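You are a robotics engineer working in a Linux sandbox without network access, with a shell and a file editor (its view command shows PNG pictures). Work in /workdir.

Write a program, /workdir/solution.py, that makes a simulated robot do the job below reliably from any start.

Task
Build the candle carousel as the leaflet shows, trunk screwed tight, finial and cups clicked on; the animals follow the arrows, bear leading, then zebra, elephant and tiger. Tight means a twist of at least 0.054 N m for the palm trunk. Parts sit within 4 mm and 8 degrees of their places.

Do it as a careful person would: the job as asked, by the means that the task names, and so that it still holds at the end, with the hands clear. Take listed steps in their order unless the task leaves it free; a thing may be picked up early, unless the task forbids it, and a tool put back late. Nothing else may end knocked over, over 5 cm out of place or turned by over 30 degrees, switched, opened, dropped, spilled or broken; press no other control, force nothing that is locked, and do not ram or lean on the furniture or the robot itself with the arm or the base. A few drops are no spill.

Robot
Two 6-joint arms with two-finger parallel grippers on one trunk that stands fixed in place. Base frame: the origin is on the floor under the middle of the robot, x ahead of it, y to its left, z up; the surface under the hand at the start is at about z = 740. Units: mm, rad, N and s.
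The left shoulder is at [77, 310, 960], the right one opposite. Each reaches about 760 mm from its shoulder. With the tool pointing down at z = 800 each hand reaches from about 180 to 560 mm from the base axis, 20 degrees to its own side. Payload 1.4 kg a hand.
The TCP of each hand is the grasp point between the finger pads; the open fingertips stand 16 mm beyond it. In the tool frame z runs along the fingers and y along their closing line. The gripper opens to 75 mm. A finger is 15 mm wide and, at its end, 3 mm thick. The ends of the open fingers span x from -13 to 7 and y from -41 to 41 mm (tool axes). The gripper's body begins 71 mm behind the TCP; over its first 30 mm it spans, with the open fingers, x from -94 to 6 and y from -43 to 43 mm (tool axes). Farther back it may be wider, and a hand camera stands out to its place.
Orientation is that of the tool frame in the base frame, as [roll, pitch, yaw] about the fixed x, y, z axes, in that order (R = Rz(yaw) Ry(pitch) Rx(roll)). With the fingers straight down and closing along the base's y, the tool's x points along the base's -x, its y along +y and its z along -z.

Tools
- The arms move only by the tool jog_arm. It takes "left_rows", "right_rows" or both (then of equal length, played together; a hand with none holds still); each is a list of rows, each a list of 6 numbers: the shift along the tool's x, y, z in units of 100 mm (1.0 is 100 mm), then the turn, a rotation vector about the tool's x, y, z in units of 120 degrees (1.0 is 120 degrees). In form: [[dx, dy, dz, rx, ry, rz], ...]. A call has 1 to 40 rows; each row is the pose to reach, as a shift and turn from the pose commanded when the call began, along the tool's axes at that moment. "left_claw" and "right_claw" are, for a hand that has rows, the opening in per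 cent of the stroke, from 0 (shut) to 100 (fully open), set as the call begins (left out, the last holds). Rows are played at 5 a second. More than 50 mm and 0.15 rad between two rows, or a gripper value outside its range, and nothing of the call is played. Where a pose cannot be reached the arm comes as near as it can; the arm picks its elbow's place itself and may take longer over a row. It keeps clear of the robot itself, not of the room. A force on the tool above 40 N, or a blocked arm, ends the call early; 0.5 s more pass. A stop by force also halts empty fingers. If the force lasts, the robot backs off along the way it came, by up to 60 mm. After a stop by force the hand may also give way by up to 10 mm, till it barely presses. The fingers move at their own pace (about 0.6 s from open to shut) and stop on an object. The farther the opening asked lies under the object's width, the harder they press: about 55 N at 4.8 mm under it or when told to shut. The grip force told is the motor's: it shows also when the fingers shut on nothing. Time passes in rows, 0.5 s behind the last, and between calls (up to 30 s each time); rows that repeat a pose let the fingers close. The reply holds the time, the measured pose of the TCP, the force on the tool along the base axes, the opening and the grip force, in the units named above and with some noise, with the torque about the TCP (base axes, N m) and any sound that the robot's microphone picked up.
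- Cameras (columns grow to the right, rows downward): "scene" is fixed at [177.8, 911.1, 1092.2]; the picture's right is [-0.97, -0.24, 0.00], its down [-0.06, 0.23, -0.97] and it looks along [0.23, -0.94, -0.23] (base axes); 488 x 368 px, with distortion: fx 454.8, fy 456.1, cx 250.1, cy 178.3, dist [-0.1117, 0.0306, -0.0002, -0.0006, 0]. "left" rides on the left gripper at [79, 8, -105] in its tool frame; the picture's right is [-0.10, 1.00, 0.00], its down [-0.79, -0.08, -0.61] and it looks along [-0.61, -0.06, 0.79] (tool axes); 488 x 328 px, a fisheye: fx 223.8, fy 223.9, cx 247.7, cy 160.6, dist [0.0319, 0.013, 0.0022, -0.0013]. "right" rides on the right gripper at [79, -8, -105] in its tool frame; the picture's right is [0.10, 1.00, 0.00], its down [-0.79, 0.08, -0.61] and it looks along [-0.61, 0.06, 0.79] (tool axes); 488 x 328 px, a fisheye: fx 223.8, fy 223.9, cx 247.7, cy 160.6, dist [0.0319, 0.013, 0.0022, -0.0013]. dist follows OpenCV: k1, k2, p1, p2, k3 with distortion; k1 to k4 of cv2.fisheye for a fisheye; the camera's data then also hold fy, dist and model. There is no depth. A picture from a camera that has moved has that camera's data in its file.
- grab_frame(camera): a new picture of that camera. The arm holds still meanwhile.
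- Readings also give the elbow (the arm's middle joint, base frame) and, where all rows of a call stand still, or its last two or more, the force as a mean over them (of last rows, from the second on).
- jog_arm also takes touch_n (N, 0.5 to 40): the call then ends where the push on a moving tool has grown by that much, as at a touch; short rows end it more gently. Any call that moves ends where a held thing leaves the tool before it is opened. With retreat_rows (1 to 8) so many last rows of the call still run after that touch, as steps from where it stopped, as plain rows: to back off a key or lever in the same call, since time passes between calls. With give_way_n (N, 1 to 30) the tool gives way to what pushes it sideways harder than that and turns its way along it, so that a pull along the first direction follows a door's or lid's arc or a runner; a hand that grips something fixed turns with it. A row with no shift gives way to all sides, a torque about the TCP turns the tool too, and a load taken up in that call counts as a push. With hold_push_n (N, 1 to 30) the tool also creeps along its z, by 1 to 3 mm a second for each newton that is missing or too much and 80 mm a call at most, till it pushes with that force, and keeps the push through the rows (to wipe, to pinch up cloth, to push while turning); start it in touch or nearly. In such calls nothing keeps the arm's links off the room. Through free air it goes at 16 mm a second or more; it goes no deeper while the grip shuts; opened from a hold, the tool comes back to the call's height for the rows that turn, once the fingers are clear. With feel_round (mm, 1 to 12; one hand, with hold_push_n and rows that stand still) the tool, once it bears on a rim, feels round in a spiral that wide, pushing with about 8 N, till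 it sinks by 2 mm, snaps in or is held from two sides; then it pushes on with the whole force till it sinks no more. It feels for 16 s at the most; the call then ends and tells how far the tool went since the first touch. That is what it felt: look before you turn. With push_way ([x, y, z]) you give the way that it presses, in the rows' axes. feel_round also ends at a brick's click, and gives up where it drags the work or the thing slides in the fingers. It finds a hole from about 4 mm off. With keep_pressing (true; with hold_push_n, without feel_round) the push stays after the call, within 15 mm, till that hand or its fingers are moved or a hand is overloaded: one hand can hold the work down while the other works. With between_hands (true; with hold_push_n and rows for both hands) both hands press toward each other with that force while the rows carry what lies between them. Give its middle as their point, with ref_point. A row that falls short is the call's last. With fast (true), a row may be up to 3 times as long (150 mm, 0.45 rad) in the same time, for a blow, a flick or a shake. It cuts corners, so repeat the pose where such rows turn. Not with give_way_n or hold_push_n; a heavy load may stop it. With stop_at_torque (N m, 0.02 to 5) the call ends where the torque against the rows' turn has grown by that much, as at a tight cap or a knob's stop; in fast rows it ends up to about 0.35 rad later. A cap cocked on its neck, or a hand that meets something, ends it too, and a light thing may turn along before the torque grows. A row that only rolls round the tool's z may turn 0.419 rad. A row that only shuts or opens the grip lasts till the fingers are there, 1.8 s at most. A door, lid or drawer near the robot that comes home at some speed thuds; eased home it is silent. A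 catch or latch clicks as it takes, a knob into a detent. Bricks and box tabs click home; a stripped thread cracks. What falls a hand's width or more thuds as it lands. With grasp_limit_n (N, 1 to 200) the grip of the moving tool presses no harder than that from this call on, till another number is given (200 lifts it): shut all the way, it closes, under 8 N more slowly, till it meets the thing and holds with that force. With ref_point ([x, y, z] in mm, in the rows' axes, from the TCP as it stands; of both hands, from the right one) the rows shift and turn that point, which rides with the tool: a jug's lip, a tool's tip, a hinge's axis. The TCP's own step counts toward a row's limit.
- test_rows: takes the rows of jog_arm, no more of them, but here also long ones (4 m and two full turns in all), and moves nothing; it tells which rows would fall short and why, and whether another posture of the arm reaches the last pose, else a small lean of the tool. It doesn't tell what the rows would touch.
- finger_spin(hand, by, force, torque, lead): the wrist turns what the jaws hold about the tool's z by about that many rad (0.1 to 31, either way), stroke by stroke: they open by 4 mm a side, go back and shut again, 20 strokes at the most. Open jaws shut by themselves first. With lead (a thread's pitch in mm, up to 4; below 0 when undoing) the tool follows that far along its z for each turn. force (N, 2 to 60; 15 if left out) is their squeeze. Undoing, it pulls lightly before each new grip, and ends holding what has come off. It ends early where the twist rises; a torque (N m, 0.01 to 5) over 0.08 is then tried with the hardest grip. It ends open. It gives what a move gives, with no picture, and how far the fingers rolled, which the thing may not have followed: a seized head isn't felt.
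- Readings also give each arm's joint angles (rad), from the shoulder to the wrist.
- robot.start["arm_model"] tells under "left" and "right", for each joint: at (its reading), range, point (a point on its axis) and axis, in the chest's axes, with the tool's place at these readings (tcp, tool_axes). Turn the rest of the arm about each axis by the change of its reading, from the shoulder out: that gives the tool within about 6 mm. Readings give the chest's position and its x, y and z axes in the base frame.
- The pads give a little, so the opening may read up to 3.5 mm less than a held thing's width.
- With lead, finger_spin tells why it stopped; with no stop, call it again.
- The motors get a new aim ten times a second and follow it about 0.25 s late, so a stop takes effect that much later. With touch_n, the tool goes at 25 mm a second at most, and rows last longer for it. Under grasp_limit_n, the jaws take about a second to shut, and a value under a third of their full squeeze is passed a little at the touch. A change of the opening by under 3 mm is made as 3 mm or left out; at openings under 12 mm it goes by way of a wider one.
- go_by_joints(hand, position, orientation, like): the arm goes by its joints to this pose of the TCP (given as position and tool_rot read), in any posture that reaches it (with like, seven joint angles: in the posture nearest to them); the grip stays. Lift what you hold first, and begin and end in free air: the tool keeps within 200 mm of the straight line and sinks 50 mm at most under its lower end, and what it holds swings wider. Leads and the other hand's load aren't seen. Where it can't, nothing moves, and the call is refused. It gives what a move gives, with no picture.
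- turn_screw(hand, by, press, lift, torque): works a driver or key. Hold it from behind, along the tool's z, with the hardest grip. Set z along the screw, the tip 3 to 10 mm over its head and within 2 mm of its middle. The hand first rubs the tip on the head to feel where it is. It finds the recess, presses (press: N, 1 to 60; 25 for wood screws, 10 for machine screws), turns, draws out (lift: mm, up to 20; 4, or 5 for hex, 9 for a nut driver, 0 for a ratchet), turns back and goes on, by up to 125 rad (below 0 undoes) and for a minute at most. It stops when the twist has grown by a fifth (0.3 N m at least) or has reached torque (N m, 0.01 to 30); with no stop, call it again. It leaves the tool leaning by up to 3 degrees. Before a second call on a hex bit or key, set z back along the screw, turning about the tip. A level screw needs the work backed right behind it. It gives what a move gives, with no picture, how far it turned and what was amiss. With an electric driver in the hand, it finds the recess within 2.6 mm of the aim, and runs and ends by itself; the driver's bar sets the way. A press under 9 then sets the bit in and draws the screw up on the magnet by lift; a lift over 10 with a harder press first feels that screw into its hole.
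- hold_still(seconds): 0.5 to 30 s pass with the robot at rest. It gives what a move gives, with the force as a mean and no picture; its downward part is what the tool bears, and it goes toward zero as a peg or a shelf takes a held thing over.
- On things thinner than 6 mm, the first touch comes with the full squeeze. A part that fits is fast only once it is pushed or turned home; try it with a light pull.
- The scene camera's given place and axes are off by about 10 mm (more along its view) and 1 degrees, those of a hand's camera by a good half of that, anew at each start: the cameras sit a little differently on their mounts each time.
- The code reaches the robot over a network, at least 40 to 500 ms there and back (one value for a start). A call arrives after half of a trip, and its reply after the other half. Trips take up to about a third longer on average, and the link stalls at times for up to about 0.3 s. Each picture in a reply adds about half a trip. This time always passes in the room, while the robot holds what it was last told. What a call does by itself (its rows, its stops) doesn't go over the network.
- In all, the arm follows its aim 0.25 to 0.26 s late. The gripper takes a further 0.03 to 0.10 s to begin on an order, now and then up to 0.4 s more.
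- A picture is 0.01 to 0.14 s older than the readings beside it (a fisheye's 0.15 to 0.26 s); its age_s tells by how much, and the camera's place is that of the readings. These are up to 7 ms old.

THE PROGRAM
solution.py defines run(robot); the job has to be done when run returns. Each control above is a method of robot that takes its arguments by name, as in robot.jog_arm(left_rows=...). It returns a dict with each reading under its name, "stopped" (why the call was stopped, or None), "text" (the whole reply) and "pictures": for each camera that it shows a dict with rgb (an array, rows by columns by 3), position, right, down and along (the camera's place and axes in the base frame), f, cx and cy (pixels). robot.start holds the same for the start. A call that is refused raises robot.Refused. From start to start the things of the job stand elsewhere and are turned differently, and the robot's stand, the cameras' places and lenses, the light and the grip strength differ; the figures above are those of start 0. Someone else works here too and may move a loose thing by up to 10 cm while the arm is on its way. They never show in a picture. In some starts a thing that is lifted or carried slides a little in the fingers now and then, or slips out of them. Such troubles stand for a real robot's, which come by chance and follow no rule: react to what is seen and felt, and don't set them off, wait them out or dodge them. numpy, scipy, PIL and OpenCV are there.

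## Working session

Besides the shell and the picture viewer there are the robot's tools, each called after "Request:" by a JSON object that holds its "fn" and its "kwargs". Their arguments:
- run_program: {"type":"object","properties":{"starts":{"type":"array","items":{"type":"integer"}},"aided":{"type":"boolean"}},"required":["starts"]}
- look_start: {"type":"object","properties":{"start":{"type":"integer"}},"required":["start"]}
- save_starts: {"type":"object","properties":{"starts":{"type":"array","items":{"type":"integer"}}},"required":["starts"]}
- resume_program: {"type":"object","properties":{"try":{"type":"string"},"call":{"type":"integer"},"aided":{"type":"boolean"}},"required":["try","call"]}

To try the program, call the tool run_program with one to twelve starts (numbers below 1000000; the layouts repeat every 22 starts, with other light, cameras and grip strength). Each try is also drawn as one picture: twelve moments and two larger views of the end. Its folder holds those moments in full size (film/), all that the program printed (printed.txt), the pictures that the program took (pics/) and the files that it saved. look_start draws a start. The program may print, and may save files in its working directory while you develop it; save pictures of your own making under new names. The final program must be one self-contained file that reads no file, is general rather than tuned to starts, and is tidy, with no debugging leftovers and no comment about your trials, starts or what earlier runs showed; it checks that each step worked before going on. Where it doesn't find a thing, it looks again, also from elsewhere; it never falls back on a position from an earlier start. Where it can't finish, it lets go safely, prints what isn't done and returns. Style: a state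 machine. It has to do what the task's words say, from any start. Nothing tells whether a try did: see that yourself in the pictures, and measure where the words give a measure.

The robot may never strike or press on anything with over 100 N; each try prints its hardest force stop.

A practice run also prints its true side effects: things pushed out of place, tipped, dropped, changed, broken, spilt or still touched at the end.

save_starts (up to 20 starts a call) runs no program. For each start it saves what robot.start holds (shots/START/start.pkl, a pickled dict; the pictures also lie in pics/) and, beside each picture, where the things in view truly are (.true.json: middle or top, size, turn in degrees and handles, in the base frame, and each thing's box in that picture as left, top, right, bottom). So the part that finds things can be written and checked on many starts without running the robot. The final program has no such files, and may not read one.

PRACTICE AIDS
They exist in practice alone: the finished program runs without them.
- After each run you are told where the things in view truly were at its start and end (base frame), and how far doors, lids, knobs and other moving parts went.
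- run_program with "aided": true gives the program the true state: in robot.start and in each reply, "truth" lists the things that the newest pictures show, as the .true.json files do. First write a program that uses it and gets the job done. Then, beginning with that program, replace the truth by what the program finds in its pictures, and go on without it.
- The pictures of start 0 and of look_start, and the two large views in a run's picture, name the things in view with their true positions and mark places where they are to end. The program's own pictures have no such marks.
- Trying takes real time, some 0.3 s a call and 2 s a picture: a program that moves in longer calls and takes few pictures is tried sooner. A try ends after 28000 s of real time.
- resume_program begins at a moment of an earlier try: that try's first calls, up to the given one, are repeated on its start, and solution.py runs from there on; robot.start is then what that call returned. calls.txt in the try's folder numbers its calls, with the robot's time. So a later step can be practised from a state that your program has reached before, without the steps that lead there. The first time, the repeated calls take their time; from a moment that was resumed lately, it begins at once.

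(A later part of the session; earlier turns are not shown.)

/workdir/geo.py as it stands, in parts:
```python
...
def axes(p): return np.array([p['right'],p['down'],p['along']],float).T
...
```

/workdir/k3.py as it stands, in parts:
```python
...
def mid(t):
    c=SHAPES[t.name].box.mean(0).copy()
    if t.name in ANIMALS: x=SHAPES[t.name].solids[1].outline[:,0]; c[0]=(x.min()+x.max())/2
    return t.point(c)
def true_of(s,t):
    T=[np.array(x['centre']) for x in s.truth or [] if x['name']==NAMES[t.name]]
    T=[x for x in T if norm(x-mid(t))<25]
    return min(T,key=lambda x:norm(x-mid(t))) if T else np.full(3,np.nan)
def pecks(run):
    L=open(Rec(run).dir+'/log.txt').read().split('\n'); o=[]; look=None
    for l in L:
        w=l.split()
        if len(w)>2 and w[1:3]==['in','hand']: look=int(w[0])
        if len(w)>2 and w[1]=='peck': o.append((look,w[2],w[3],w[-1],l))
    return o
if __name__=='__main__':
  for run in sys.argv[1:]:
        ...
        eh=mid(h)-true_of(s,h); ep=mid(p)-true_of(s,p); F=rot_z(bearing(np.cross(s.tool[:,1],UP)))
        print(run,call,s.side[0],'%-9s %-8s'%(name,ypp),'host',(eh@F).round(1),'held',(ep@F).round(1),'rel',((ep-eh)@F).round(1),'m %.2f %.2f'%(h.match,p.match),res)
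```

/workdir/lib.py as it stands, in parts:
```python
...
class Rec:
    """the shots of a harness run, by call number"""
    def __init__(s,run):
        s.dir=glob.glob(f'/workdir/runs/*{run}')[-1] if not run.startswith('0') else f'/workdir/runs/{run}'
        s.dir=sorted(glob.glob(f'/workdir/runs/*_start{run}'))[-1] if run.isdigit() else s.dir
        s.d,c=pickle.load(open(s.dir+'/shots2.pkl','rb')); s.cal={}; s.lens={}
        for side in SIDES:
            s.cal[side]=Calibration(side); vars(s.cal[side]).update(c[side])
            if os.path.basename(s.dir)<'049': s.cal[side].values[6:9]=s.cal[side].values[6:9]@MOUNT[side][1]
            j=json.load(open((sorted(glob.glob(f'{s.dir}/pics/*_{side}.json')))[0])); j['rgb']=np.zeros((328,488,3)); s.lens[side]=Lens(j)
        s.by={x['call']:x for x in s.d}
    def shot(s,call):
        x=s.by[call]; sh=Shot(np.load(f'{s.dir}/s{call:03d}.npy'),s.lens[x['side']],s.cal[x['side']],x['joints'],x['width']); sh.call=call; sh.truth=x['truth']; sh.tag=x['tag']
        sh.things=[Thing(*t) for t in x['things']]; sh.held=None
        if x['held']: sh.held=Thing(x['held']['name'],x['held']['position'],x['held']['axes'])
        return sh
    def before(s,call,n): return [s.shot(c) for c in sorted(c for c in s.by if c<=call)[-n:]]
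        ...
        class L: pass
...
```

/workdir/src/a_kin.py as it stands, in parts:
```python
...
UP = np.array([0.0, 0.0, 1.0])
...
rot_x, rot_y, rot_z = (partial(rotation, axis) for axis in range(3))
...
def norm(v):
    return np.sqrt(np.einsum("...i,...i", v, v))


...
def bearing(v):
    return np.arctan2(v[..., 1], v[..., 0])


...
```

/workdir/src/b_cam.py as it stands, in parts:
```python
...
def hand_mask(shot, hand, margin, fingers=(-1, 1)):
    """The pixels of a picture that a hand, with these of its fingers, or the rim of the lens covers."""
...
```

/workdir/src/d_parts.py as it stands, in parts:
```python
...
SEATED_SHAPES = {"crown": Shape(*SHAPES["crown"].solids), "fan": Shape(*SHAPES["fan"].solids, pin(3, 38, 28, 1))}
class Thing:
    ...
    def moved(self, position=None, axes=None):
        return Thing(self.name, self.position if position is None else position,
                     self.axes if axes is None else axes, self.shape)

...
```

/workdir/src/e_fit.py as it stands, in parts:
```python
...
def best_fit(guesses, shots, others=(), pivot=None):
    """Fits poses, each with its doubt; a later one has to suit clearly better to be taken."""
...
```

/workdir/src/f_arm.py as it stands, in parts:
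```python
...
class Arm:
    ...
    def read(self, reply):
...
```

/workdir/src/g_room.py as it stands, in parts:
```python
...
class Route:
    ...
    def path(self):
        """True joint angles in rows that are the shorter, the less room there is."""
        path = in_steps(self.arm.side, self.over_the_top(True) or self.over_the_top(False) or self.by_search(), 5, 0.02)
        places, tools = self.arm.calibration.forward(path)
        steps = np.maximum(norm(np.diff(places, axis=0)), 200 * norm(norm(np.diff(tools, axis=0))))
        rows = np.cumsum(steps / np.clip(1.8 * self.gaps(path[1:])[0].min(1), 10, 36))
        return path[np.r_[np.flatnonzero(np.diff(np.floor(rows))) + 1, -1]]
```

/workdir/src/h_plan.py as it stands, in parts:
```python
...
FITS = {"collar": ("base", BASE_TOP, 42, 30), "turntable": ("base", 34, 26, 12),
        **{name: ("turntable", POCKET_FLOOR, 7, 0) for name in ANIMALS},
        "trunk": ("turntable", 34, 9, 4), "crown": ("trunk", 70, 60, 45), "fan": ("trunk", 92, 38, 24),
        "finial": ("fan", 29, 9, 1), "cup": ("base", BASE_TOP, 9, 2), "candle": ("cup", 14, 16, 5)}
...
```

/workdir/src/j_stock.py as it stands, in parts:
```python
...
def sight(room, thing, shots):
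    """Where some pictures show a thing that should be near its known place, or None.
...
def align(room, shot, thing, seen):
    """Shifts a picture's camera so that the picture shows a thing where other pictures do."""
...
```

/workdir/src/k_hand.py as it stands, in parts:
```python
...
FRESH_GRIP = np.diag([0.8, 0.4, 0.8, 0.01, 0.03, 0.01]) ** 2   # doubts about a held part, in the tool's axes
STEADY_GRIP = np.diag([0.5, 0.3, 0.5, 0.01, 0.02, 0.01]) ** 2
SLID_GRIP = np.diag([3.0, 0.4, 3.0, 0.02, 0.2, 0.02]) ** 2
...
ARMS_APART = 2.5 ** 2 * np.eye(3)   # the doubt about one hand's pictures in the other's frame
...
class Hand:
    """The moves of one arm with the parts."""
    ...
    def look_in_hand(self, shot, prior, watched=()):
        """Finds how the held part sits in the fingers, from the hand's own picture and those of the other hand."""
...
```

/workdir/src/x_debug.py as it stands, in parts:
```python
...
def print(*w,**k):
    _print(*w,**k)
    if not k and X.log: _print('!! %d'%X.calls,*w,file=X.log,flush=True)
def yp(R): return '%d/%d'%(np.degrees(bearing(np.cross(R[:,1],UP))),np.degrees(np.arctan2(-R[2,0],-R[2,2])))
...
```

View /workdir/v/a.png

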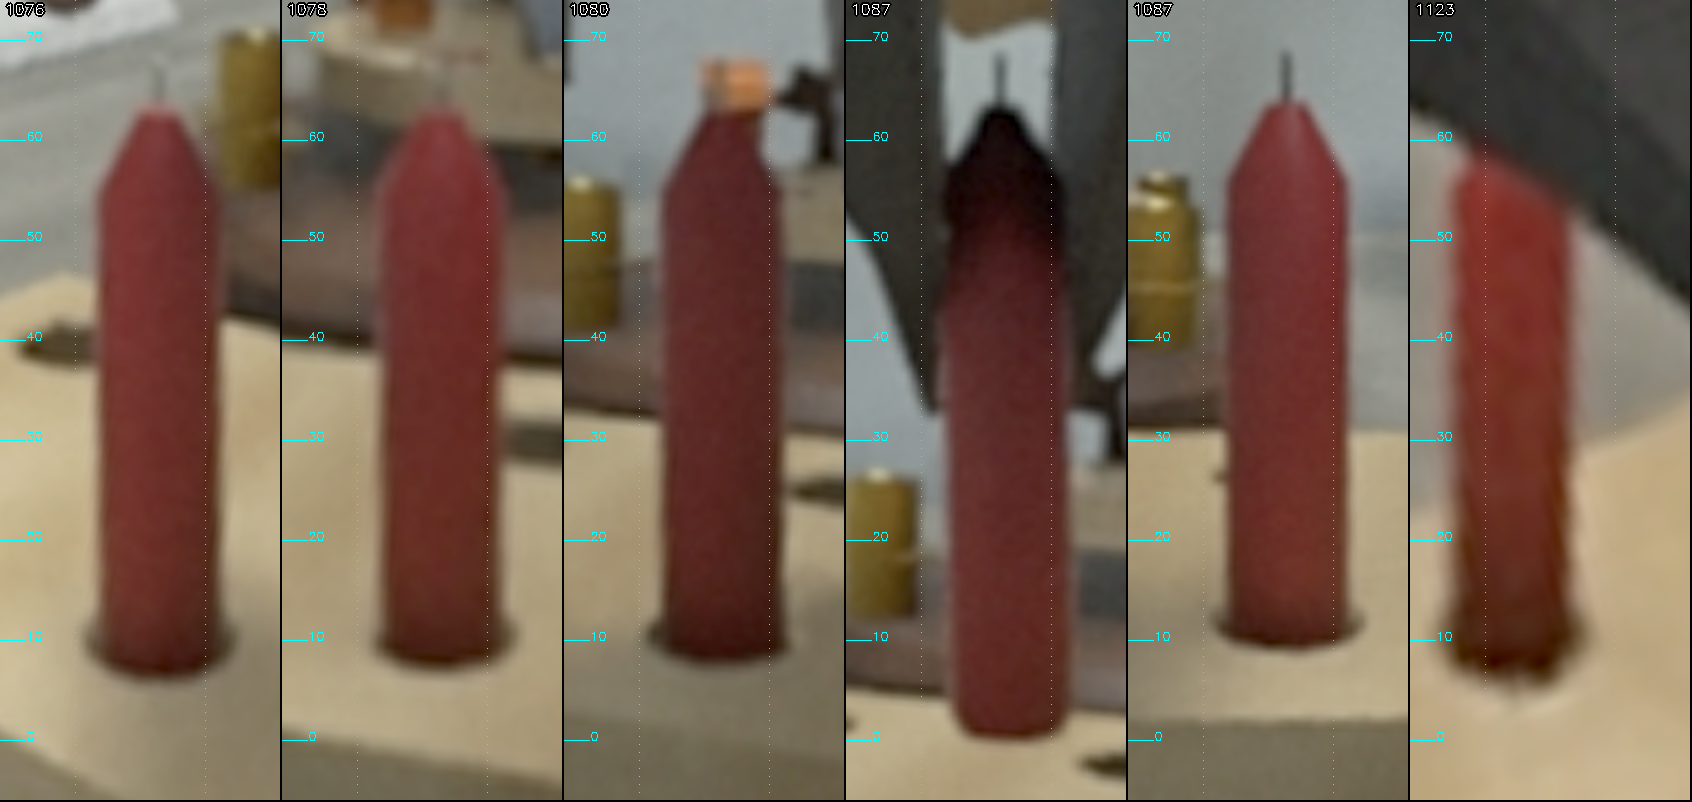

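```bash
cd /workdir; cat src/b_cam.py | sed -n 60,135p; cat ed.py; ls runs | grep -c . ; for r in runs/04[5-9]* runs/05*; do echo $r $(ls $r/s*.npy 2>/dev/null| wc -l) $(grep -c peck $r/log.txt); done
```

```text
    def forward(self, true_joints):
        position, axes = forward(self.side, true_joints)
        return self.middle + (position + self.stand() - self.middle) @ self.tilt().T, self.tilt() @ axes

    def inverse(self, position, axes):
        return inverse(self.side, (position - self.middle) @ self.tilt() + self.middle - self.stand(), self.tilt().T @ axes)

    def mount(self):
        place, axes = MOUNT[self.side]
        return place + axes @ self.values[6:9], turn(self.values[9:12]) @ axes


class Shot:
    """A hand camera's picture and where the hand was when it was taken."""

    def __init__(self, rgb, lens, calibration, joints, width):
        self.rgb, self.lens, self.calibration, self.joints, self.width = rgb, lens, calibration, joints, width
        self.side = calibration.side
        self.slack, self.paints, self.doubt = np.zeros(6), None, np.zeros((3, 3))
        self.locate()
        self.covered = hand_mask(self, self, 3)

    def locate(self):
        self.true_joints = self.calibration.true_joints(self.joints) + self.slack
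        self.tcp, self.tool = self.calibration.forward(self.true_joints)
        place, axes = self.calibration.mount()
        self.place, self.axes = self.tcp + self.tool @ place, self.tool @ axes

    def pixels(self, points):
        return self.lens.pixels((points - self.place) @ self.axes)

    def rays(self, pixels):
        return self.lens.rays(pixels) @ self.axes.T

    def on_level(self, pixels, z):
        rays = self.rays(pixels)
        return self.place + rays * ((z - self.place[2]) / np.minimum(rays[..., 2], -1e-3))[..., None]


def tool_of_picture(side, picture):
    """The hand's pose that goes with a picture's camera, if that sits at its usual place."""
    place, axes = MOUNT[side]
    tool = Rotation.from_matrix(np.array([picture["right"], picture["down"], picture["along"]]).T @ axes.T).as_matrix()
    return np.asarray(picture["position"]) - tool @ place, tool


# A finger in slices: z along the tool, its back's x, its thickness.  Its front lies at x = FINGER_FRONT.
FINGER = np.array([[15.0, -4, 2.5], [5, -13, 3.8], [-15, -30, 7], [-28, -43, 12.5], [-42, -61, 18], [-55, -88, 23], [-72, -94, 23]])
FINGER_FRONT = 7.0


def disc(radius):
    return cv2.getStructuringElement(cv2.MORPH_ELLIPSE, (2 * radius + 1,) * 2)


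def hand_mask(shot, hand, margin, fingers=(-1, 1)):
    """The pixels of a picture that a hand, with these of its fingers, or the rim of the lens covers."""
    blocks = [[(x, y, z) for x in np.linspace(-94, 7, 4) for y in np.linspace(-45, 45, 7) for z in (-67, -100, -140)]]
    for side in fingers:
        for pair in zip(FINGER, FINGER[1:]):
            blocks.append([(x, side * (hand.width / 2 + y), z) for z, back, thick in pair
                           for x, y in ((FINGER_FRONT, 0), (FINGER_FRONT, thick), (back, 0), (back, 3))])
    mask = np.zeros(shot.rgb.shape[:2], np.uint8)
    for block in blocks:
        outline = cv2.convexHull(shot.pixels(hand.tcp + block @ hand.tool.T).astype(np.float32))
        cv2.fillConvexPoly(mask, np.round(outline * 16).astype(np.int32), 1, shift=4)
    rows, columns = np.ogrid[:mask.shape[0], :mask.shape[1]]
    mask |= np.hypot(columns - shot.lens.centre[0], rows - shot.lens.centre[1]) > 1.1 * shot.lens.focal[0]
    return cv2.dilate(mask, disc(margin)) > 0


def finger_sheets(hand):
    """The outlines of a hand's fingers in the room."""
    outline = np.r_[FINGER[:, 1::-1], [[FINGER_FRONT, FINGER[k, 0]] for k in (-1, 0)]]
    return hand.tcp + np.array([np.insert(outline, 1, side * (hand.width / 2 + 2), axis=1) for side in (-1, 1)]) @ hand.tool.T
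def sub(f,a,b,n=1):
    f='/workdir/src/'+f if not f.startswith('/') else f
    s=open(f).read(); assert a in s,(f,a); open(f,'w').write(s.replace(a,b) if n==0 else s.replace(a,b,n))
def between(f,a,b,new):
    f='/workdir/src/'+f; s=open(f).read(); i=s.index(a); j=s.index(b,i+1) if b else len(s); open(f,'w').write(s[:i]+new+s[j:])
82
runs/045_start61 0
runs/046_start32 141 10
runs/047_start32 0 0
runs/048_start67 91 6
runs/048_start69 97 8
runs/048_start71 364 23
runs/048_start72 195 12
runs/048_start73 345 21
runs/048_start74 297 29
runs/048_start76 466 74
runs/048_start79 302 31
runs/048_start83 118 24
runs/048_start84 97 6
runs/051_start74 0 0
runs/051_start79 0 0
runs/052_start74 61 2
runs/052_start79 342 22grep: runs/045_start61/log.txt: No such file or directory
```

```bash
cd /workdir; cat src/e_paint.py src/e_see.py
```

```text
# ------------------------------------------------------------------ colours

HUES = np.array([[1 / 3, 1 / 3, 1 / 3], [0.98, -1.26, 0.23], [0, 1, -1]], np.float32)   # lightness, redness, yellowness

# Ranges of these three, counted from the table's own.
PAINTS = {"table": ((-1.2, 0.5), (-0.06, 0.07), (-0.09, 0.09)),
          "white": ((0.0, 1.5), (-0.07, 0.04), (-0.1, -0.02)),
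          "grey": ((-1.2, 0.45), (-0.09, 0.02), (-0.25, -0.09)),
          "pine": ((-0.5, 0.6), (0.03, 0.12), (0.12, 0.3)),
          "brass": ((-1.7, 1.0), (-0.15, 0.17), (0.33, 1.8)),
          "brown": ((-1.7, 0.0), (0.14, 0.35), (-0.02, 0.44)),
          "orange": ((-1.4, 0.5), (0.33, 0.53), (0.36, 1.5)),
          "red": ((-1.5, 0.3), (0.5, 1.5), (-0.1, 0.5)),
          "green": ((-1.7, 0.2), (-1.2, -0.3), (0.15, 1.0))}
PAINT_NUMBER = {paint: k + 1 for k, paint in enumerate(PAINTS)}


def hues(rgb):
    return np.log(rgb.astype(np.float32) + 8) @ HUES.T


def table_hue(shots):
    """The colour of the table in one camera's pictures: the commonest that is nearly grey."""
    points = np.stack(np.meshgrid(np.arange(300, 640, 8.0), np.arange(-440, 220, 8.0), TABLE), -1).reshape(-1, 3)
    seen = np.vstack([hues(sample(s.rgb, s.pixels(points)))[in_view(s, points) & (unit(s.place - points)[:, 2] > 0.45)]
                      for s in shots])
    hue = np.array([0, -0.2, 0.11])
    for width in (0.2, 0.12, 0.07, 0.05):
        hue = np.median(seen[norm((seen - hue)[:, 1:]) < width], 0)
    return hue


def paint_numbers(shot):
    """For each pixel the number of its paint, or 0."""
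    if shot.paints is None:
        colours = hues(cv2.GaussianBlur(shot.rgb.astype(np.float32), (0, 0), 0.8)) - shot.calibration.table_hue.astype(np.float32)
        shot.paints = np.zeros(shot.rgb.shape[:2], np.uint8)
        for paint, ranges in PAINTS.items():
            shot.paints[cv2.inRange(colours, *np.transpose(ranges)) > 0] = PAINT_NUMBER[paint]
        shot.paints[shot.paints == PAINT_NUMBER["table"]] = 0
        smooth = ndimage.gaussian_gradient_magnitude(colours[..., 0], 1.0) < 0.022
        patches, count = ndimage.label(ndimage.binary_opening(smooth & (cv2.inRange(colours, *np.transpose(PAINTS["table"])) > 0),
                                                              iterations=2))
        plain = np.bincount(patches.ravel(), norm(colours[..., 1:]).ravel() < 0.035)
        is_table = (plain > 400) & (plain > 0.25 * np.bincount(patches.ravel())) & (np.arange(count + 1) > 0)
        grown = ndimage.binary_dilation(is_table[patches], iterations=4, mask=norm(colours[..., 1:]) < 0.04)
        shot.paints[grown] = PAINT_NUMBER["table"]
    return shot.paints


def votes(shots, points, numbers=paint_numbers):
    """For each paint the share of the pictures that show it at some points; near and steep views count more."""
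    flat = points.reshape(-1, 3).astype(np.float32)
    tally = np.zeros((len(PAINTS) + 1, len(flat)), np.float32)
    for shot in shots:
        sight = flat - shot.place.astype(np.float32)
        weights = (200 * sight[:, 2] / norm(sight) ** 2) ** 2
        rows = np.flatnonzero((weights > 0.03) & (sight[:, 2] < -30))
        pixels = np.round(shot.lens.pixels(sight[rows] @ shot.axes.astype(np.float32))).astype(int)
        inside = ((pixels >= 0) & (pixels < shot.lens.size)).all(1)
        rows, (u, v) = rows[inside], pixels[inside].T
        tally[numbers(shot)[v, u], rows] += weights[rows] * ~shot.covered[v, u]
    return dict(zip(PAINTS, (tally[1:] / (tally.sum(0) + 0.05)).reshape(-1, *points.shape[:-1])))

# ------------------------------------------------------------ finding things

ANIMALS = ("bear", "zebra", "elephant", "tiger")
PAINTS_OF = {"base": ["brown"], "rack": ["pine"], "turntable": ["pine", "brass"], "fan": ["pine", "red"], "crown": ["green"],
             "trunk": ["brown"], "candle": ["red"], "collar": ["brass"], "finial": ["brass"], "cup": ["brass"],
             "bear": ["brown"], "zebra": ["white"], "elephant": ["grey"], "tiger": ["orange"]}
FALLEN = {"collar": [90], "cup": [67, 108, 180], "finial": [85], "candle": [90], "trunk": [90],
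          **{name: [-87, 87] for name in ANIMALS}}   # the tilts, in degrees, at which a part can rest beside upright
TOPS = {"rack": [RACK_TOP, RACK_FLOOR], "base": [BASE_TOP], "turntable": [DISC_TOP]}
FOLDS = {"base": 4, "turntable": 4, "fan": 8, "crown": 6}   # how often a part repeats itself round its axis


def resting(name, spot, axes, floor=TABLE):
    """A part lying or standing on a floor with its middle over a spot."""
    thing = Thing(name, [0, 0, 0], axes)
    return thing.moved(np.r_[spot[:2] - thing.middle()[:2], floor - thing.bounds()[0][2] - 1])


def is_round(name, axes):
    """Whether a part that rests so looks the same from all sides."""
    return name not in (*ANIMALS, *FOLDS, "rack") and abs(axes[2, 2]) > 0.98


def nearest_shots(shots, point, count):
    seeing = [shot for shot in shots if in_view(shot, point[None])[0]]
    return sorted(seeing, key=lambda shot: norm(shot.place - point))[:count]


def floors_at(spot, things):
    """The heights on which something could rest at a spot."""
    floors, bare = [], True
    for thing in things:
        if thing.name in TOPS:
            gap = thing.distance(np.array([[*spot[:2], thing.position[2] + 6]]), 10)[0]
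            floors += [thing.position[2] + top for top in TOPS[thing.name] if gap < 5]
            bare &= gap > -5
    return floors + [TABLE] * bool(bare)


@cache
def template(name, tilt):
    """Points on top of a resting part, and points in a band around it."""
    thing = resting(name, np.zeros(2), rot_x(np.radians(tilt)), 0.0)
    low, high = thing.bounds()
    cell = np.sqrt(np.prod((high - low)[:2])) / 10
    pad = 3 * cell + 4
    grid = np.stack(np.meshgrid(*(np.arange(a - pad, b + pad, cell) for a, b in zip(low[:2], high)),
                                np.arange(1, high[2], 1.5), indexing="ij"), -1)
    inside = thing.distance(grid.reshape(-1, 3), 5).reshape(grid.shape[:3]) < 0.8
    tops = np.concatenate([grid[:, :, 0, :2], (inside * grid[..., 2]).max(2, keepdims=True) - 2], -1)
    off = ndimage.distance_transform_edt(~inside.any(2)) * cell
    band = tops[(off > 3) & (off < 4 + 2 * cell)]
    band[:, 2] = np.median(tops[off == 0, 2])
    return tops[off == 0], band


def silhouette(shot, things):
    mask = np.zeros(shot.rgb.shape[:2], np.uint8)
    for thing in things:
        for skin in thing.shape.skins:
            cv2.fillConvexPoly(mask, np.int32(16 * cv2.convexHull(np.float32(shot.pixels(thing.point(skin))))), 1, shift=4)
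    return mask


def overlap(thing, shots):
    """How well a thing's outline and the patch of its paint cover each other in some pictures, from 0 to 1."""
    shares = []
    for shot in shots:
        outline = silhouette(shot, [thing])
        around = cv2.distanceTransform(1 - outline, cv2.DIST_L2, 3) < 0.4 * np.sqrt(outline.sum())
        painted = sum(paint_numbers(shot) == PAINT_NUMBER[paint] for paint in PAINTS_OF[thing.name]).astype(np.uint8)
        painted = cv2.erode(cv2.dilate(painted, disc(3)), disc(2))[around & ~shot.covered] > 0
        inside = outline[around & ~shot.covered] > 0
        shares.append((painted & inside).sum() / max((painted | inside).sum(), 1))
    return np.median(shares) if shares else 0.0


class Chart:
    """Which paints the pictures agree on, over a patch of the table and at several heights."""

    CELL = np.array([3.0, 3.0, 8.0])

    def __init__(self, shots, low, high):
        self.shots = shots
        self.corner = np.r_[low, TABLE + 5]
        self.grid = np.stack(np.meshgrid(*map(np.arange, self.corner, np.r_[high, TABLE + 62], self.CELL), indexing="ij"), -1)
        self.votes = votes(shots, self.grid)

    def covers(self, point):
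        return (point[:2] > self.corner[:2] + 15).all() and (point[:2] < self.grid[-1, -1, 0, :2] - 15).all()

    def field(self, name, known):
        """The votes for a part's paints, but for those that known things account for."""
        field = sum(self.votes[paint] for paint in PAINTS_OF[name])
        for thing in known:
            if set(PAINTS_OF[thing.name]) & set(PAINTS_OF[name]):
                outline = cv2.convexHull(((thing.point(thing.shape.skin) - self.corner) / self.CELL)[:, 1::-1].round().astype(np.int32))
                field[ndimage.binary_dilation(cv2.fillConvexPoly(np.zeros(field.shape[:2], np.uint8), outline, 1))] = 0
        return field

    def peaks(self, field, size, count):
        """The middles of the strongest patches of some size."""
        blur = [size / 4 / self.CELL[0]] * 2 + [0]
        height = (ndimage.gaussian_filter(field, blur) - ndimage.gaussian_filter(field, np.multiply(blur, 2.2))).max(2)
        top = (height == ndimage.maximum_filter(height, int(size / self.CELL[0]) | 1)) & (height > 0.04)
        return self.grid[top][np.argsort(-height[top])[:count], 0]

    def poses(self, name, field, spot, known):
        """The ways a part could rest near a spot, each with how well the paints bear it out."""
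        rng, found = np.random.default_rng(0), []
        for tilt in [0] + FALLEN.get(name, []):
            on, band = template(name, tilt)
            points, size = np.vstack([on, band]), np.ptp(on[:, :2])
            weights = np.r_[np.full(len(on), 1 / len(on)), np.full(len(band), -1 / len(band))]
            yaws = [0.0] if is_round(name, rot_x(np.radians(tilt))) or name in FOLDS else QUARTERS
            for floor in floors_at(spot, known):
                for yaw in yaws:
                    best = np.r_[spot[:2], yaw]
                    for spread in (1.0, 0.4, 0.15):
                        tries = best + spread * rng.uniform(-1, 1, (100, 3)) * [size / 4, size / 4, 0.7 * (len(yaws) > 1)]
                        places = points @ rot_z(tries[:, 2]).mT + np.insert(tries[:, None, :2], 2, floor, axis=2)
                        cells = np.clip(np.round((places - self.corner) / self.CELL).astype(int), 0, np.array(field.shape) - 1)
                        scores = field[tuple(np.moveaxis(cells, -1, 0))] @ weights
                        best = tries[scores.argmax()]
                    pose = resting(name, best, rot_z(best[2]) @ rot_x(np.radians(tilt)), floor)
                    found.append((scores.max() * (1 if (tilt == 0) != (name == "finial") else 0.7), pose))
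        return sorted(found, key=lambda pair: -pair[0])

    def find(self, names, known, rise=0.5):
        """The parts of these names that can be made out beside the known things."""
        sightings = []
        for name in dict.fromkeys(names):
            field = self.field(name, known)
            alike = sum(PAINTS_OF[other] == PAINTS_OF[name] for other in names)
            size = np.sqrt(np.prod(np.ptp(template(name, 0)[0][:, :2], axis=0)))
            spots = [self.poses(name, field, spot, known)[:4] for spot in self.peaks(field, size, alike + 10)]
            for poses in sorted(spots, key=lambda poses: -poses[0][0])[:alike + 3]:
                if name in FOLDS:
                    poses = [(poses[0][0], poses[0][1].moved(axes=rot_z(yaw))) for yaw in np.arange(0, 2 * np.pi / FOLDS[name], 0.2)]
                for score, pose in poses:
                    if score > max(0.7 * poses[0][0], 0.4 * max(other[0][0] for other in spots), 0.1):
                        prior = doubt(2.5, 0.0 if is_round(name, pose.axes) else 0.07 if name in (*FOLDS, "rack") else 0.2, rise)
                        shots = nearest_shots(self.shots, pose.middle(), 6)
                        seen = fit(pose, shots, prior, known)
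                        seen.floor = pose.bounds()[0][2] + 1
                        seen.score = overlap(seen, shots)
                        seen.merit = seen.match + seen.score - 0.1 * (pose.axes[2, 2] < 0.98 and name != "finial")
                        sightings.append(seen)
        self.sightings = sightings  # DBG
        return assign(names, [seen for seen in sightings if seen.match > 0.4])


def assign(names, sightings):
    """The best choice of one sighting for each name, no two of them at one place."""
    places = []
    for seen in sorted(sightings, key=lambda seen: -seen.merit):
        place = next((p for p in places if norm((p[0].middle() - seen.middle())[:2]) < 17), None)
        if place is None:
            places.append(place := [])
        place.append(seen)
    table = [[next((seen for seen in place if seen.name == name), None) for place in places] for name in names]
    gains = np.array([[max(seen.merit - 0.9, 0) if seen else 0 for seen in row] for row in table])
    return [table[i][j] for i, j in zip(*optimize.linear_sum_assignment(gains, maximize=True)) if gains[i, j] > 0]


def refit_all(things, shots, rise):
    for thing in things:
        prior = doubt(2, 0.0 if is_round(thing.name, thing.axes) else 0.05, rise)
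        thing.take(fit(thing, nearest_shots(shots, thing.middle(), 8), prior, [t for t in things if t is not thing]))


def level_by(things, shots, calibrations):
    """Levels the arms' frames by where things were found to rest, and sets those on their floors."""
    floors = np.array([thing.floor for thing in things])
    feet = np.array([[*thing.middle()[:2], thing.bounds()[0][2] + 1] for thing in things])
    level(shots, calibrations, feet - np.outer(floors - TABLE, UP))
    for thing in things:
        thing.position = thing.position + (thing.floor - thing.bounds()[0][2] - 1) * UP
    refit_all(things, shots, 0.3)


class Clutter:
    """Whatever the pictures show on and beside the table that is no part of the job."""

    CELL, LOW_THINGS = 6.0, 130.0
    CORNER, END = np.array([60.0, -690.0, TABLE + 2]), np.array([900.0, 660.0, TABLE + 480])

    def __init__(self, shots, things):
        def numbers(shot):
            return np.where(cv2.dilate(silhouette(shot, things), disc(4)), PAINT_NUMBER["table"], paint_numbers(shot))

        xs, ys, zs = map(np.arange, self.CORNER, self.END, [self.CELL] * 3)
        levels = np.arange(0, 170, 12.0)
        seen = votes(shots, np.stack(np.meshgrid(xs, ys, zs[0] + levels, indexing="ij"), -1), numbers)
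        through = seen.pop("table")
        bare = through[..., 0] > 0.3
        front = np.argmax(bare[:, np.abs(ys) < 400].mean(1) > 0.7)
        wall = np.argmax(bare[front + 5:front + 65].mean(0) > 0.5)
        self.front = xs[front]
        taken = ndimage.binary_opening(~bare, np.ones((3, 3)), border_value=1)
        taken[:front + 3] = taken[:, :wall + 2] = False
        blobs, count = ndimage.label(taken)
        taken &= (ndimage.mean(sum(seen.values())[..., 0], blobs, range(count + 1)) > 0.15)[blobs]
        blocked = np.cumprod(through < 0.4, 2).sum(2) * taken
        tall = ndimage.binary_opening(blocked == len(levels), np.ones((5, 5)), border_value=1) & taken
        tall &= (xs > self.front + 390)[:, None]
        tall = ndimage.binary_propagation(tall & (xs > self.front + 520)[:, None], mask=tall)
        self.heights = ndimage.grey_dilation(np.minimum(12.0 * blocked, self.LOW_THINGS), 3)
        self.heights[ndimage.binary_dilation(tall, iterations=2, mask=taken)] = self.heights[:, :wall] = np.inf
        self.field = np.float32(ndimage.distance_transform_edt(zs - TABLE > self.heights[..., None]) - 0.5) * self.CELL

    def distance(self, points, limit):
        cells = ((points - self.CORNER) / self.CELL).clip(0, np.array(self.field.shape) - 1).T
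        distance = self.field[tuple(np.int32(cells + 0.5))].astype(float)
        near = distance < limit + self.CELL
        distance[near] = ndimage.map_coordinates(self.field, cells[:, near], order=1)
        return np.minimum(distance, limit)
```

```bash
cd /workdir; export OMP_NUM_THREADS=1; cat > bench.py <<'E'
from k3 import *
import collections
RUNS_=[os.path.basename(r) for r in sorted(glob.glob('/workdir/runs/0[4-9]*')) if os.path.exists(r+'/shots2.pkl') and os.path.basename(r)>='048' and glob.glob(r+'/s*.npy')]
class FR:
    def __init__(s,things,held=None): s.things=things; s.held=held
    def carousel(s): return [t for t in s.things if getattr(t,'inc',False)]
    def others(s,t): return [o for o in s.things if o is not t]+([s.held] if s.held is not None else [])
def nums(l): return [float(x) for x in re.findall(r'-?\d+\.\d*',l)]
def mark(things):
    b=[t for t in things if t.name=='base'][0]
    for t in things:
        t.inc=t is b or norm((t.position-b.position)[:2])<85 and t.position[2]>755
        if t.inc: t.shape=SEATED_SHAPES.get(t.name,t.shape); t.fast=True
def picks(run):
    R=Rec(run); L=open(R.dir+'/log.txt').read().split('\n'); st=None
    for i,l in enumerate(L):
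        w=l.split()
        if len(w)>3 and w[1][0]=='t' and w[2][:3]=='cpu': st=w[3]
        if st=='PICK' and len(w)>2 and w[1]=='sight' and 'gripped' in L[i+1]:
            c=int(w[0]); S=[s for s in R.before(c,3) if s.call>c-7]; v=nums(l); p=np.array(v[:3])-v[3:6]
            if len(S)<3: continue
            T=S[-1].things; mark(T); t=min([t for t in T if t.name==w[2]],key=lambda t:norm(t.position-p))
            h=R.shot(int(L[i+2].split()[0])) if 'in hand' in L[i+2] else None
            yield S,T,t,h
def frame(s): return rot_z(bearing(np.cross(s.tool[:,1],UP)))
def report(D):
    for k,v in D.items():
        v=np.array(v); v=v[np.isfinite(v).all(1)]
        if len(v): print('%-22s n%3d'%(k,len(v)),'mean',np.median(v,0).round(2),'rms',np.sqrt((v[:,:3]**2).mean(0)).round(2),'max',np.abs(v[:,:3]).max(0).round(1))
def A(runs=RUNS_):
    D=collections.defaultdict(list)
    for run in runs:
        for S,T,t,h in picks(run):
            seen=sight(FR(T),t,S)
            if seen is None: print('none',run,S[-1].call,t.name); continue
            F=frame(S[-1]); e=(mid(seen)-true_of(S[-1],seen))@F; row=np.r_[e,seen.match,getattr(seen,'fat',0)]
            D[t.name+('' if t.axes[2,2]>.9 else ' lying')].append(row); D['ALL'].append(row)
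            if abs(e[0])>3.5: print(run,S[-1].call,t.name,yp(S[-1].tool),e.round(1),round(seen.match,2))
    report(D)
def B(runs=RUNS_):
    "own camera alone, started from the true place"
    D=collections.defaultdict(list)
    for run in runs:
        for S,T,t,h in picks(run):
            if h is None or h.held is None: continue
            F=frame(h); e0=mid(h.held)-true_of(h,h.held)
            if not np.isfinite(e0).all(): continue
            to=np.kron(np.eye(2),h.tool); due=h.held
            seen=best_fit([(due,to@p@to.T) for p in (FRESH_GRIP,SLID_GRIP,3*SLID_GRIP)],[h],h.things,h.tcp+6*h.tool[:,2])
            e=(mid(seen)-true_of(h,seen))@F
            D[t.name].append(np.r_[e,seen.match,getattr(seen,'fat',0)]); D['ALL'].append(D[t.name][-1]); D['before'].append(np.r_[e0@F,0,0])
    report(D)
def overs(run):
    R=Rec(run); L=open(R.dir+'/log.txt').read().split('\n')
    for call,name,ypp,res,l in pecks(run):
        S=R.before(call,5); 
        if S[-1].side==S[0].side: continue
        side=S[0].side; own=[s for s in S if s.side==side]; W=[s for s in S if s.side!=side]
        tcp,tool,width=R.by[W[-1].call]['worker'][0]
        class Wk: pass
        Wk.tcp,Wk.tool,Wk.width=tcp,tool,width
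        for s in W: s.covered|=hand_mask(s,Wk,3,[np.sign((s.place-tcp)@tool[:,1])]); s.doubt=ARMS_APART
        yield call,name,ypp,res,own,W
def C(runs=None,show=True):
    D=collections.defaultdict(list)
    for run in runs or [r for r in RUNS_ if r>='051']:
        for call,name,ypp,res,own,W in overs(run):
            s=own[-1]; T=s.things; mark(T); room=FR(T,s.held)
            host=min([t for t in T if t.name==FITS[name][0]],key=lambda t:norm((t.position-s.held.position)[:2]))
            seen=sight(room,host,own) or sight(room,host,W)
            for w in W: align(room,w,host,seen)
            s.doubt=seen.covariance[:3,:3]
            class Ar: pass
            held=s.held.moved((s.held.position-s.tcp)@s.tool,s.tool.T@s.held.axes); held.gripped=held.moved(); Ar.held=held; Ar.width=s.width
            Hand(Ar,room).look_in_hand(s,STEADY_GRIP,W)
            p=held.moved(s.tcp+s.tool@held.position,s.tool@held.axes); F=frame(s)
            eh=(mid(seen)-true_of(s,seen))@F; ep=(mid(p)-true_of(s,p))@F
            if show: print(run,call,s.side[0],'%-9s %-8s'%(name,ypp),'host',eh.round(1),'held',ep.round(1),'rel',(ep-eh).round(1),res)
            D[name].append(ep-eh); D['ALL'].append(ep-eh)
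    report(D)
if __name__=='__main__':
    for k in sys.argv[1:]: print('==',k); globals()[k]()
E
time python3 bench.py A B C
```

```text
== A
048_start71 104 turntable 1/34 [-6.   1.1  0.5] 0.79
none 048_start71 277 elephant
048_start71 345 trunk -40/49 [ 5.5 -1.2  0.5] 0.59
048_start71 705 fan -9/34 [-4.4  0.1 -0.5] 0.8
048_start71 742 fan -9/34 [-4.8 -0.4 -0.2] 0.79
048_start71 781 fan -10/34 [-4.6 -0.2 -0.3] 0.8
048_start71 818 fan -9/35 [-4.  -0.5 -0.8] 0.81
048_start71 855 fan -10/35 [-3.8  0.2 -0.5] 0.8
048_start71 892 fan -10/35 [-4.8 -0.3 -0.3] 0.8
048_start71 929 fan -10/35 [-3.9  0.6 -0.5] 0.81
048_start71 1006 fan -10/34 [-4.1  0.2 -1. ] 0.8
048_start71 1080 fan -9/34 [-4.  -0.5 -0.9] 0.8
048_start71 1119 fan 0/35 [-3.7  0.1 -1.1] 0.8
none 048_start72 277 bear
none 048_start74 250 elephant
none 048_start76 781 bear
048_start79 105 turntable -8/24 [-4.   0.4  1. ] 0.85
048_start79 220 elephant 6/49 [-4.   1.5  1.1] 0.75
048_start79 239 elephant 154/5 [4.  1.8 1. ] 0.78
none 048_start83 91 collar
none 048_start83 212 collar
none 048_start83 335 collar
052_start79 111 turntable -8/24 [-4.2 -0.3  0.7] 0.87
052_start79 248 elephant 5/49 [-4.9  1.2  0.8] 0.75
052_start79 272 elephant 154/5 [4.9 1.8 1. ] 0.78
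052_start79 1080 candle -69/55 [ 7.7 -1.7  0.2] 0.87
collar                 n 12 mean [-0.28  1.91 -0.93  0.84  0.  ] rms [1.36 2.1  1.11] max [3.2 4.8 2.3]
ALL                    n113 mean [-0.48  0.33  0.31  0.77  0.  ] rms [2.38 1.72 0.8 ] max [7.7 5.5 2.5]
turntable              n 15 mean [-1.11  0.39  0.79  0.79  0.  ] rms [2.54 0.63 0.91] max [6.  1.1 1.7]
bear                   n 12 mean [-0.73  2.08 -0.09  0.68  0.  ] rms [1.34 2.54 0.46] max [2.7 4.4 0.9]
zebra                  n 10 mean [-0.19  1.17  0.58  0.68  0.  ] rms [1.49 2.17 0.96] max [3.2 4.5 2.5]
elephant               n 10 mean [1.17 0.85 1.01 0.75 0.  ] rms [3.   1.52 1.02] max [4.9 2.2 1.3]
tiger                  n  7 mean [ 0.21 -1.33  0.49  0.69  0.  ] rms [1.   1.63 0.63] max [2.4 2.7 1. ]
trunk                  n  6 mean [ 1.67 -0.3   1.24  0.71  0.  ] rms [2.68 1.55 1.17] max [5.5 2.8 1.6]
crown                  n  6 mean [-1.58  1.08 -0.05  0.82  0.  ] rms [1.96 2.75 0.31] max [3.4 5.5 0.6]
fan                    n 19 mean [-3.74 -0.24 -0.42  0.8   0.  ] rms [3.54 0.46 0.58] max [4.8 1.  1.1]
finial lying           n  7 mean [0.36 1.25 0.11 0.78 0.  ] rms [0.56 1.18 0.38] max [0.8 1.8 0.8]
cup                    n  7 mean [ 0.51  0.68 -0.33  0.66  0.  ] rms [1.15 2.12 0.43] max [2.6 2.9 0.6]
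zebra lying            n  1 mean [-2.59 -0.44  1.54  0.73  0.  ] rms [2.59 0.44 1.54] max [2.6 0.4 1.5]
candle                 n  1 mean [ 7.72 -1.71  0.22  0.87  0.  ] rms [7.72 1.71 0.22] max [7.7 1.7 0.2]
== B
collar                 n 14 mean [ 0.9   0.5  -0.52  0.8   0.  ] rms [2.31 1.97 2.92] max [4.4 3.9 9.4]
ALL                    n118 mean [-0.02 -0.13  0.71  0.73  0.  ] rms [3.25 1.76 1.62] max [13.9  4.4  9.4]
before                 n118 mean [-0.1  -0.5   0.23  0.    0.  ] rms [2.37 1.8  1.95] max [ 7.8  4.9 16. ]
turntable              n 15 mean [-1.47 -0.29  1.09  0.77  0.  ] rms [2.4  0.7  1.47] max [5.3 1.7 3.8]
bear                   n 14 mean [-0.42  1.28  0.46  0.67  0.  ] rms [1.35 2.2  1.08] max [2.8 3.5 3. ]
zebra                  n 11 mean [-0.67  0.45  1.16  0.72  0.  ] rms [1.69 1.99 1.5 ] max [3.9 3.9 3.1]
elephant               n 11 mean [1.02 0.25 1.1  0.76 0.  ] rms [3.37 1.56 1.11] max [5.7 2.9 1.5]
tiger                  n  7 mean [-0.08 -1.65  1.36  0.68  0.  ] rms [0.98 1.97 1.34] max [1.6 3.5 1.8]
trunk                  n  6 mean [ 4.42 -0.12  1.41  0.79  0.  ] rms [7.97 1.34 1.63] max [13.9  2.3  2.2]
crown                  n  6 mean [-0.71  1.4  -0.17  0.67  0.  ] rms [1.08 2.37 0.6 ] max [1.6 4.4 1.2]
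fan                    n 19 mean [-3.12 -1.25 -0.24  0.69  0.  ] rms [4.12 1.36 1.41] max [7.6 2.2 5.2]
finial                 n  7 mean [0.6  0.04 0.71 0.77 0.  ] rms [0.86 0.96 0.98] max [1.4 1.4 1.7]
cup                    n  7 mean [1.33 0.25 1.33 0.75 0.  ] rms [1.7  2.5  1.49] max [2.7 4.3 2.3]
candle                 n  1 mean [12.76 -3.06  3.49  0.82  0.  ] rms [12.76  3.06  3.49] max [12.8  3.1  3.5]
== C
052_start74 90 r collar    29/12    host [-0.9 -0.1  0.1] held [-0.2 -1.2 -0.2] rel [ 0.8 -1.1 -0.3] IN
052_start74 130 r turntable 61/25    host [-1.2  0.2  0.3] held [-1.3  0.5  0.9] rel [-0.   0.3  0.6] IN
052_start79 89 r collar    9/41     host [-3.5  2.   0.1] held [-2.4  1.3  0.4] rel [ 1.1 -0.7  0.3] IN
052_start79 130 r turntable 37/25    host [-1.   3.   0.1] held [-1.3  1.3  0.7] rel [-0.3 -1.7  0.6] IN
052_start79 169 r bear      56/17    host [-1.1  3.4  0.8] held [-1.5  2.6  0.6] rel [-0.5 -0.8 -0.1] IN
052_start79 210 r zebra     -35/9    host [-1.9 -0.7  0.8] held [-1.9  0.5  1.1] rel [-0.   1.2  0.4] MISS
052_start79 229 r zebra     -35/9    host [-2.1 -0.8  0.8] held [-2.3  0.2  1.8] rel [-0.2  0.9  1. ] IN
052_start79 292 r elephant  54/4     host [-1.2  3.8  1. ] held [-0.9  2.8  2.1] rel [ 0.3 -1.   1.1] IN
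052_start79 333 r tiger     -35/34   host [-3.2  0.1  0.9] held [-3.2 -0.1  1.2] rel [-0.1 -0.2  0.3] IN
052_start79 372 r trunk     13/45    host [-2.7  2.1  0.6] held [-2.2  0.6 -0.7] rel [ 0.5 -1.5 -1.2] MISS
052_start79 389 r trunk     16/44    host [-2.5  2.1  0.9] held [-2.4  0.6 -0.3] rel [ 0.1 -1.5 -1.2] IN
052_start79 539 r crown     10/20    host [-3.2  1.6  0.4] held [-2.3  1.2  0.3] rel [ 0.9 -0.4 -0.1] IN
052_start79 598 r fan       10/25    host [-3.8  1.9 -0.1] held [-3.2  1.4  0.6] rel [ 0.6 -0.5  0.7] IN
052_start79 663 l finial    -50/86   host [-2.  -2.   0.4] held [-1.4 -4.1  1.9] rel [ 0.5 -2.1  1.5] IN
052_start79 727 l cup       -49/60   host [-1.4 -1.8  0.1] held [-1.5 -1.5  0.5] rel [-0.2  0.3  0.4] MISS
052_start79 746 l cup       -20/60   host [-1.8 -1.5  0.6] held [-1.5 -1.3  1.7] rel [0.3 0.3 1.1] MISS
052_start79 765 l cup       -20/63   host [-1.9 -1.   0.2] held [-1.6 -1.4  0.9] rel [ 0.3 -0.4  0.7] MISS
052_start79 781 l cup       -20/62   host [-2.7 -1.  -0. ] held [-2.3 -0.4  0.4] rel [0.3 0.6 0.5] IN
052_start79 843 r cup       39/54    host [-3.1  2.4 -0.2] held [nan nan nan] rel [nan nan nan] IN
052_start79 935 r cup       120/-33  host [3.6 3.6 0.2] held [nan nan nan] rel [nan nan nan] IN
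052_start79 998 r cup       -101/-25 host [ 1.9 -3.   0.1] held [nan nan nan] rel [nan nan nan] MISS
052_start79 1017 r cup       -101/-24 host [ 2.5 -2.9 -0.1] held [nan nan nan] rel [nan nan nan] MISS
052_start79 1036 r cup       -99/-26  host [ 1.8 -2.3  0. ] held [nan nan nan] rel [nan nan nan] IN
052_start79 1100 l candle    -49/55   host [-2.1 -1.4  0.7] held [11.5 -3.8  2.4] rel [13.6 -2.4  1.6] IN
collar                 n  2 mean [ 0.92 -0.89 -0.02] rms [0.94 0.91 0.32] max [1.1 1.1 0.3]
ALL                    n 19 mean [ 0.3  -0.53  0.47] rms [3.15 1.13 0.85] max [13.6  2.4  1.6]
turntable              n  2 mean [-0.16 -0.73  0.63] rms [0.21 1.23 0.63] max [0.3 1.7 0.6]
bear                   n  1 mean [-0.47 -0.77 -0.14] rms [0.47 0.77 0.14] max [0.5 0.8 0.1]
zebra                  n  2 mean [-0.11  1.06  0.68] rms [0.15 1.07 0.74] max [0.2 1.2 1. ]
elephant               n  1 mean [ 0.3  -1.01  1.07] rms [0.3  1.01 1.07] max [0.3 1.  1.1]
tiger                  n  1 mean [-0.05 -0.22  0.26] rms [0.05 0.22 0.26] max [0.1 0.2 0.3]
trunk                  n  2 mean [ 0.31 -1.48 -1.19] rms [0.38 1.48 1.19] max [0.5 1.5 1.2]
crown                  n  1 mean [ 0.9  -0.43 -0.11] rms [0.9  0.43 0.11] max [0.9 0.4 0.1]
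fan                    n  1 mean [ 0.59 -0.53  0.7 ] rms [0.59 0.53 0.7 ] max [0.6 0.5 0.7]
finial                 n  1 mean [ 0.52 -2.09  1.49] rms [0.52 2.09 1.49] max [0.5 2.1 1.5]
cup                    n  4 mean [0.3  0.29 0.6 ] rms [0.27 0.42 0.72] max [0.3 0.6 1.1]
candle                 n  1 mean [13.57 -2.41  1.64] rms [13.57  2.41  1.64] max [13.6  2.4  1.6]
real	0m30.588s
user	0m30.133s
sys	0m0.276s
```

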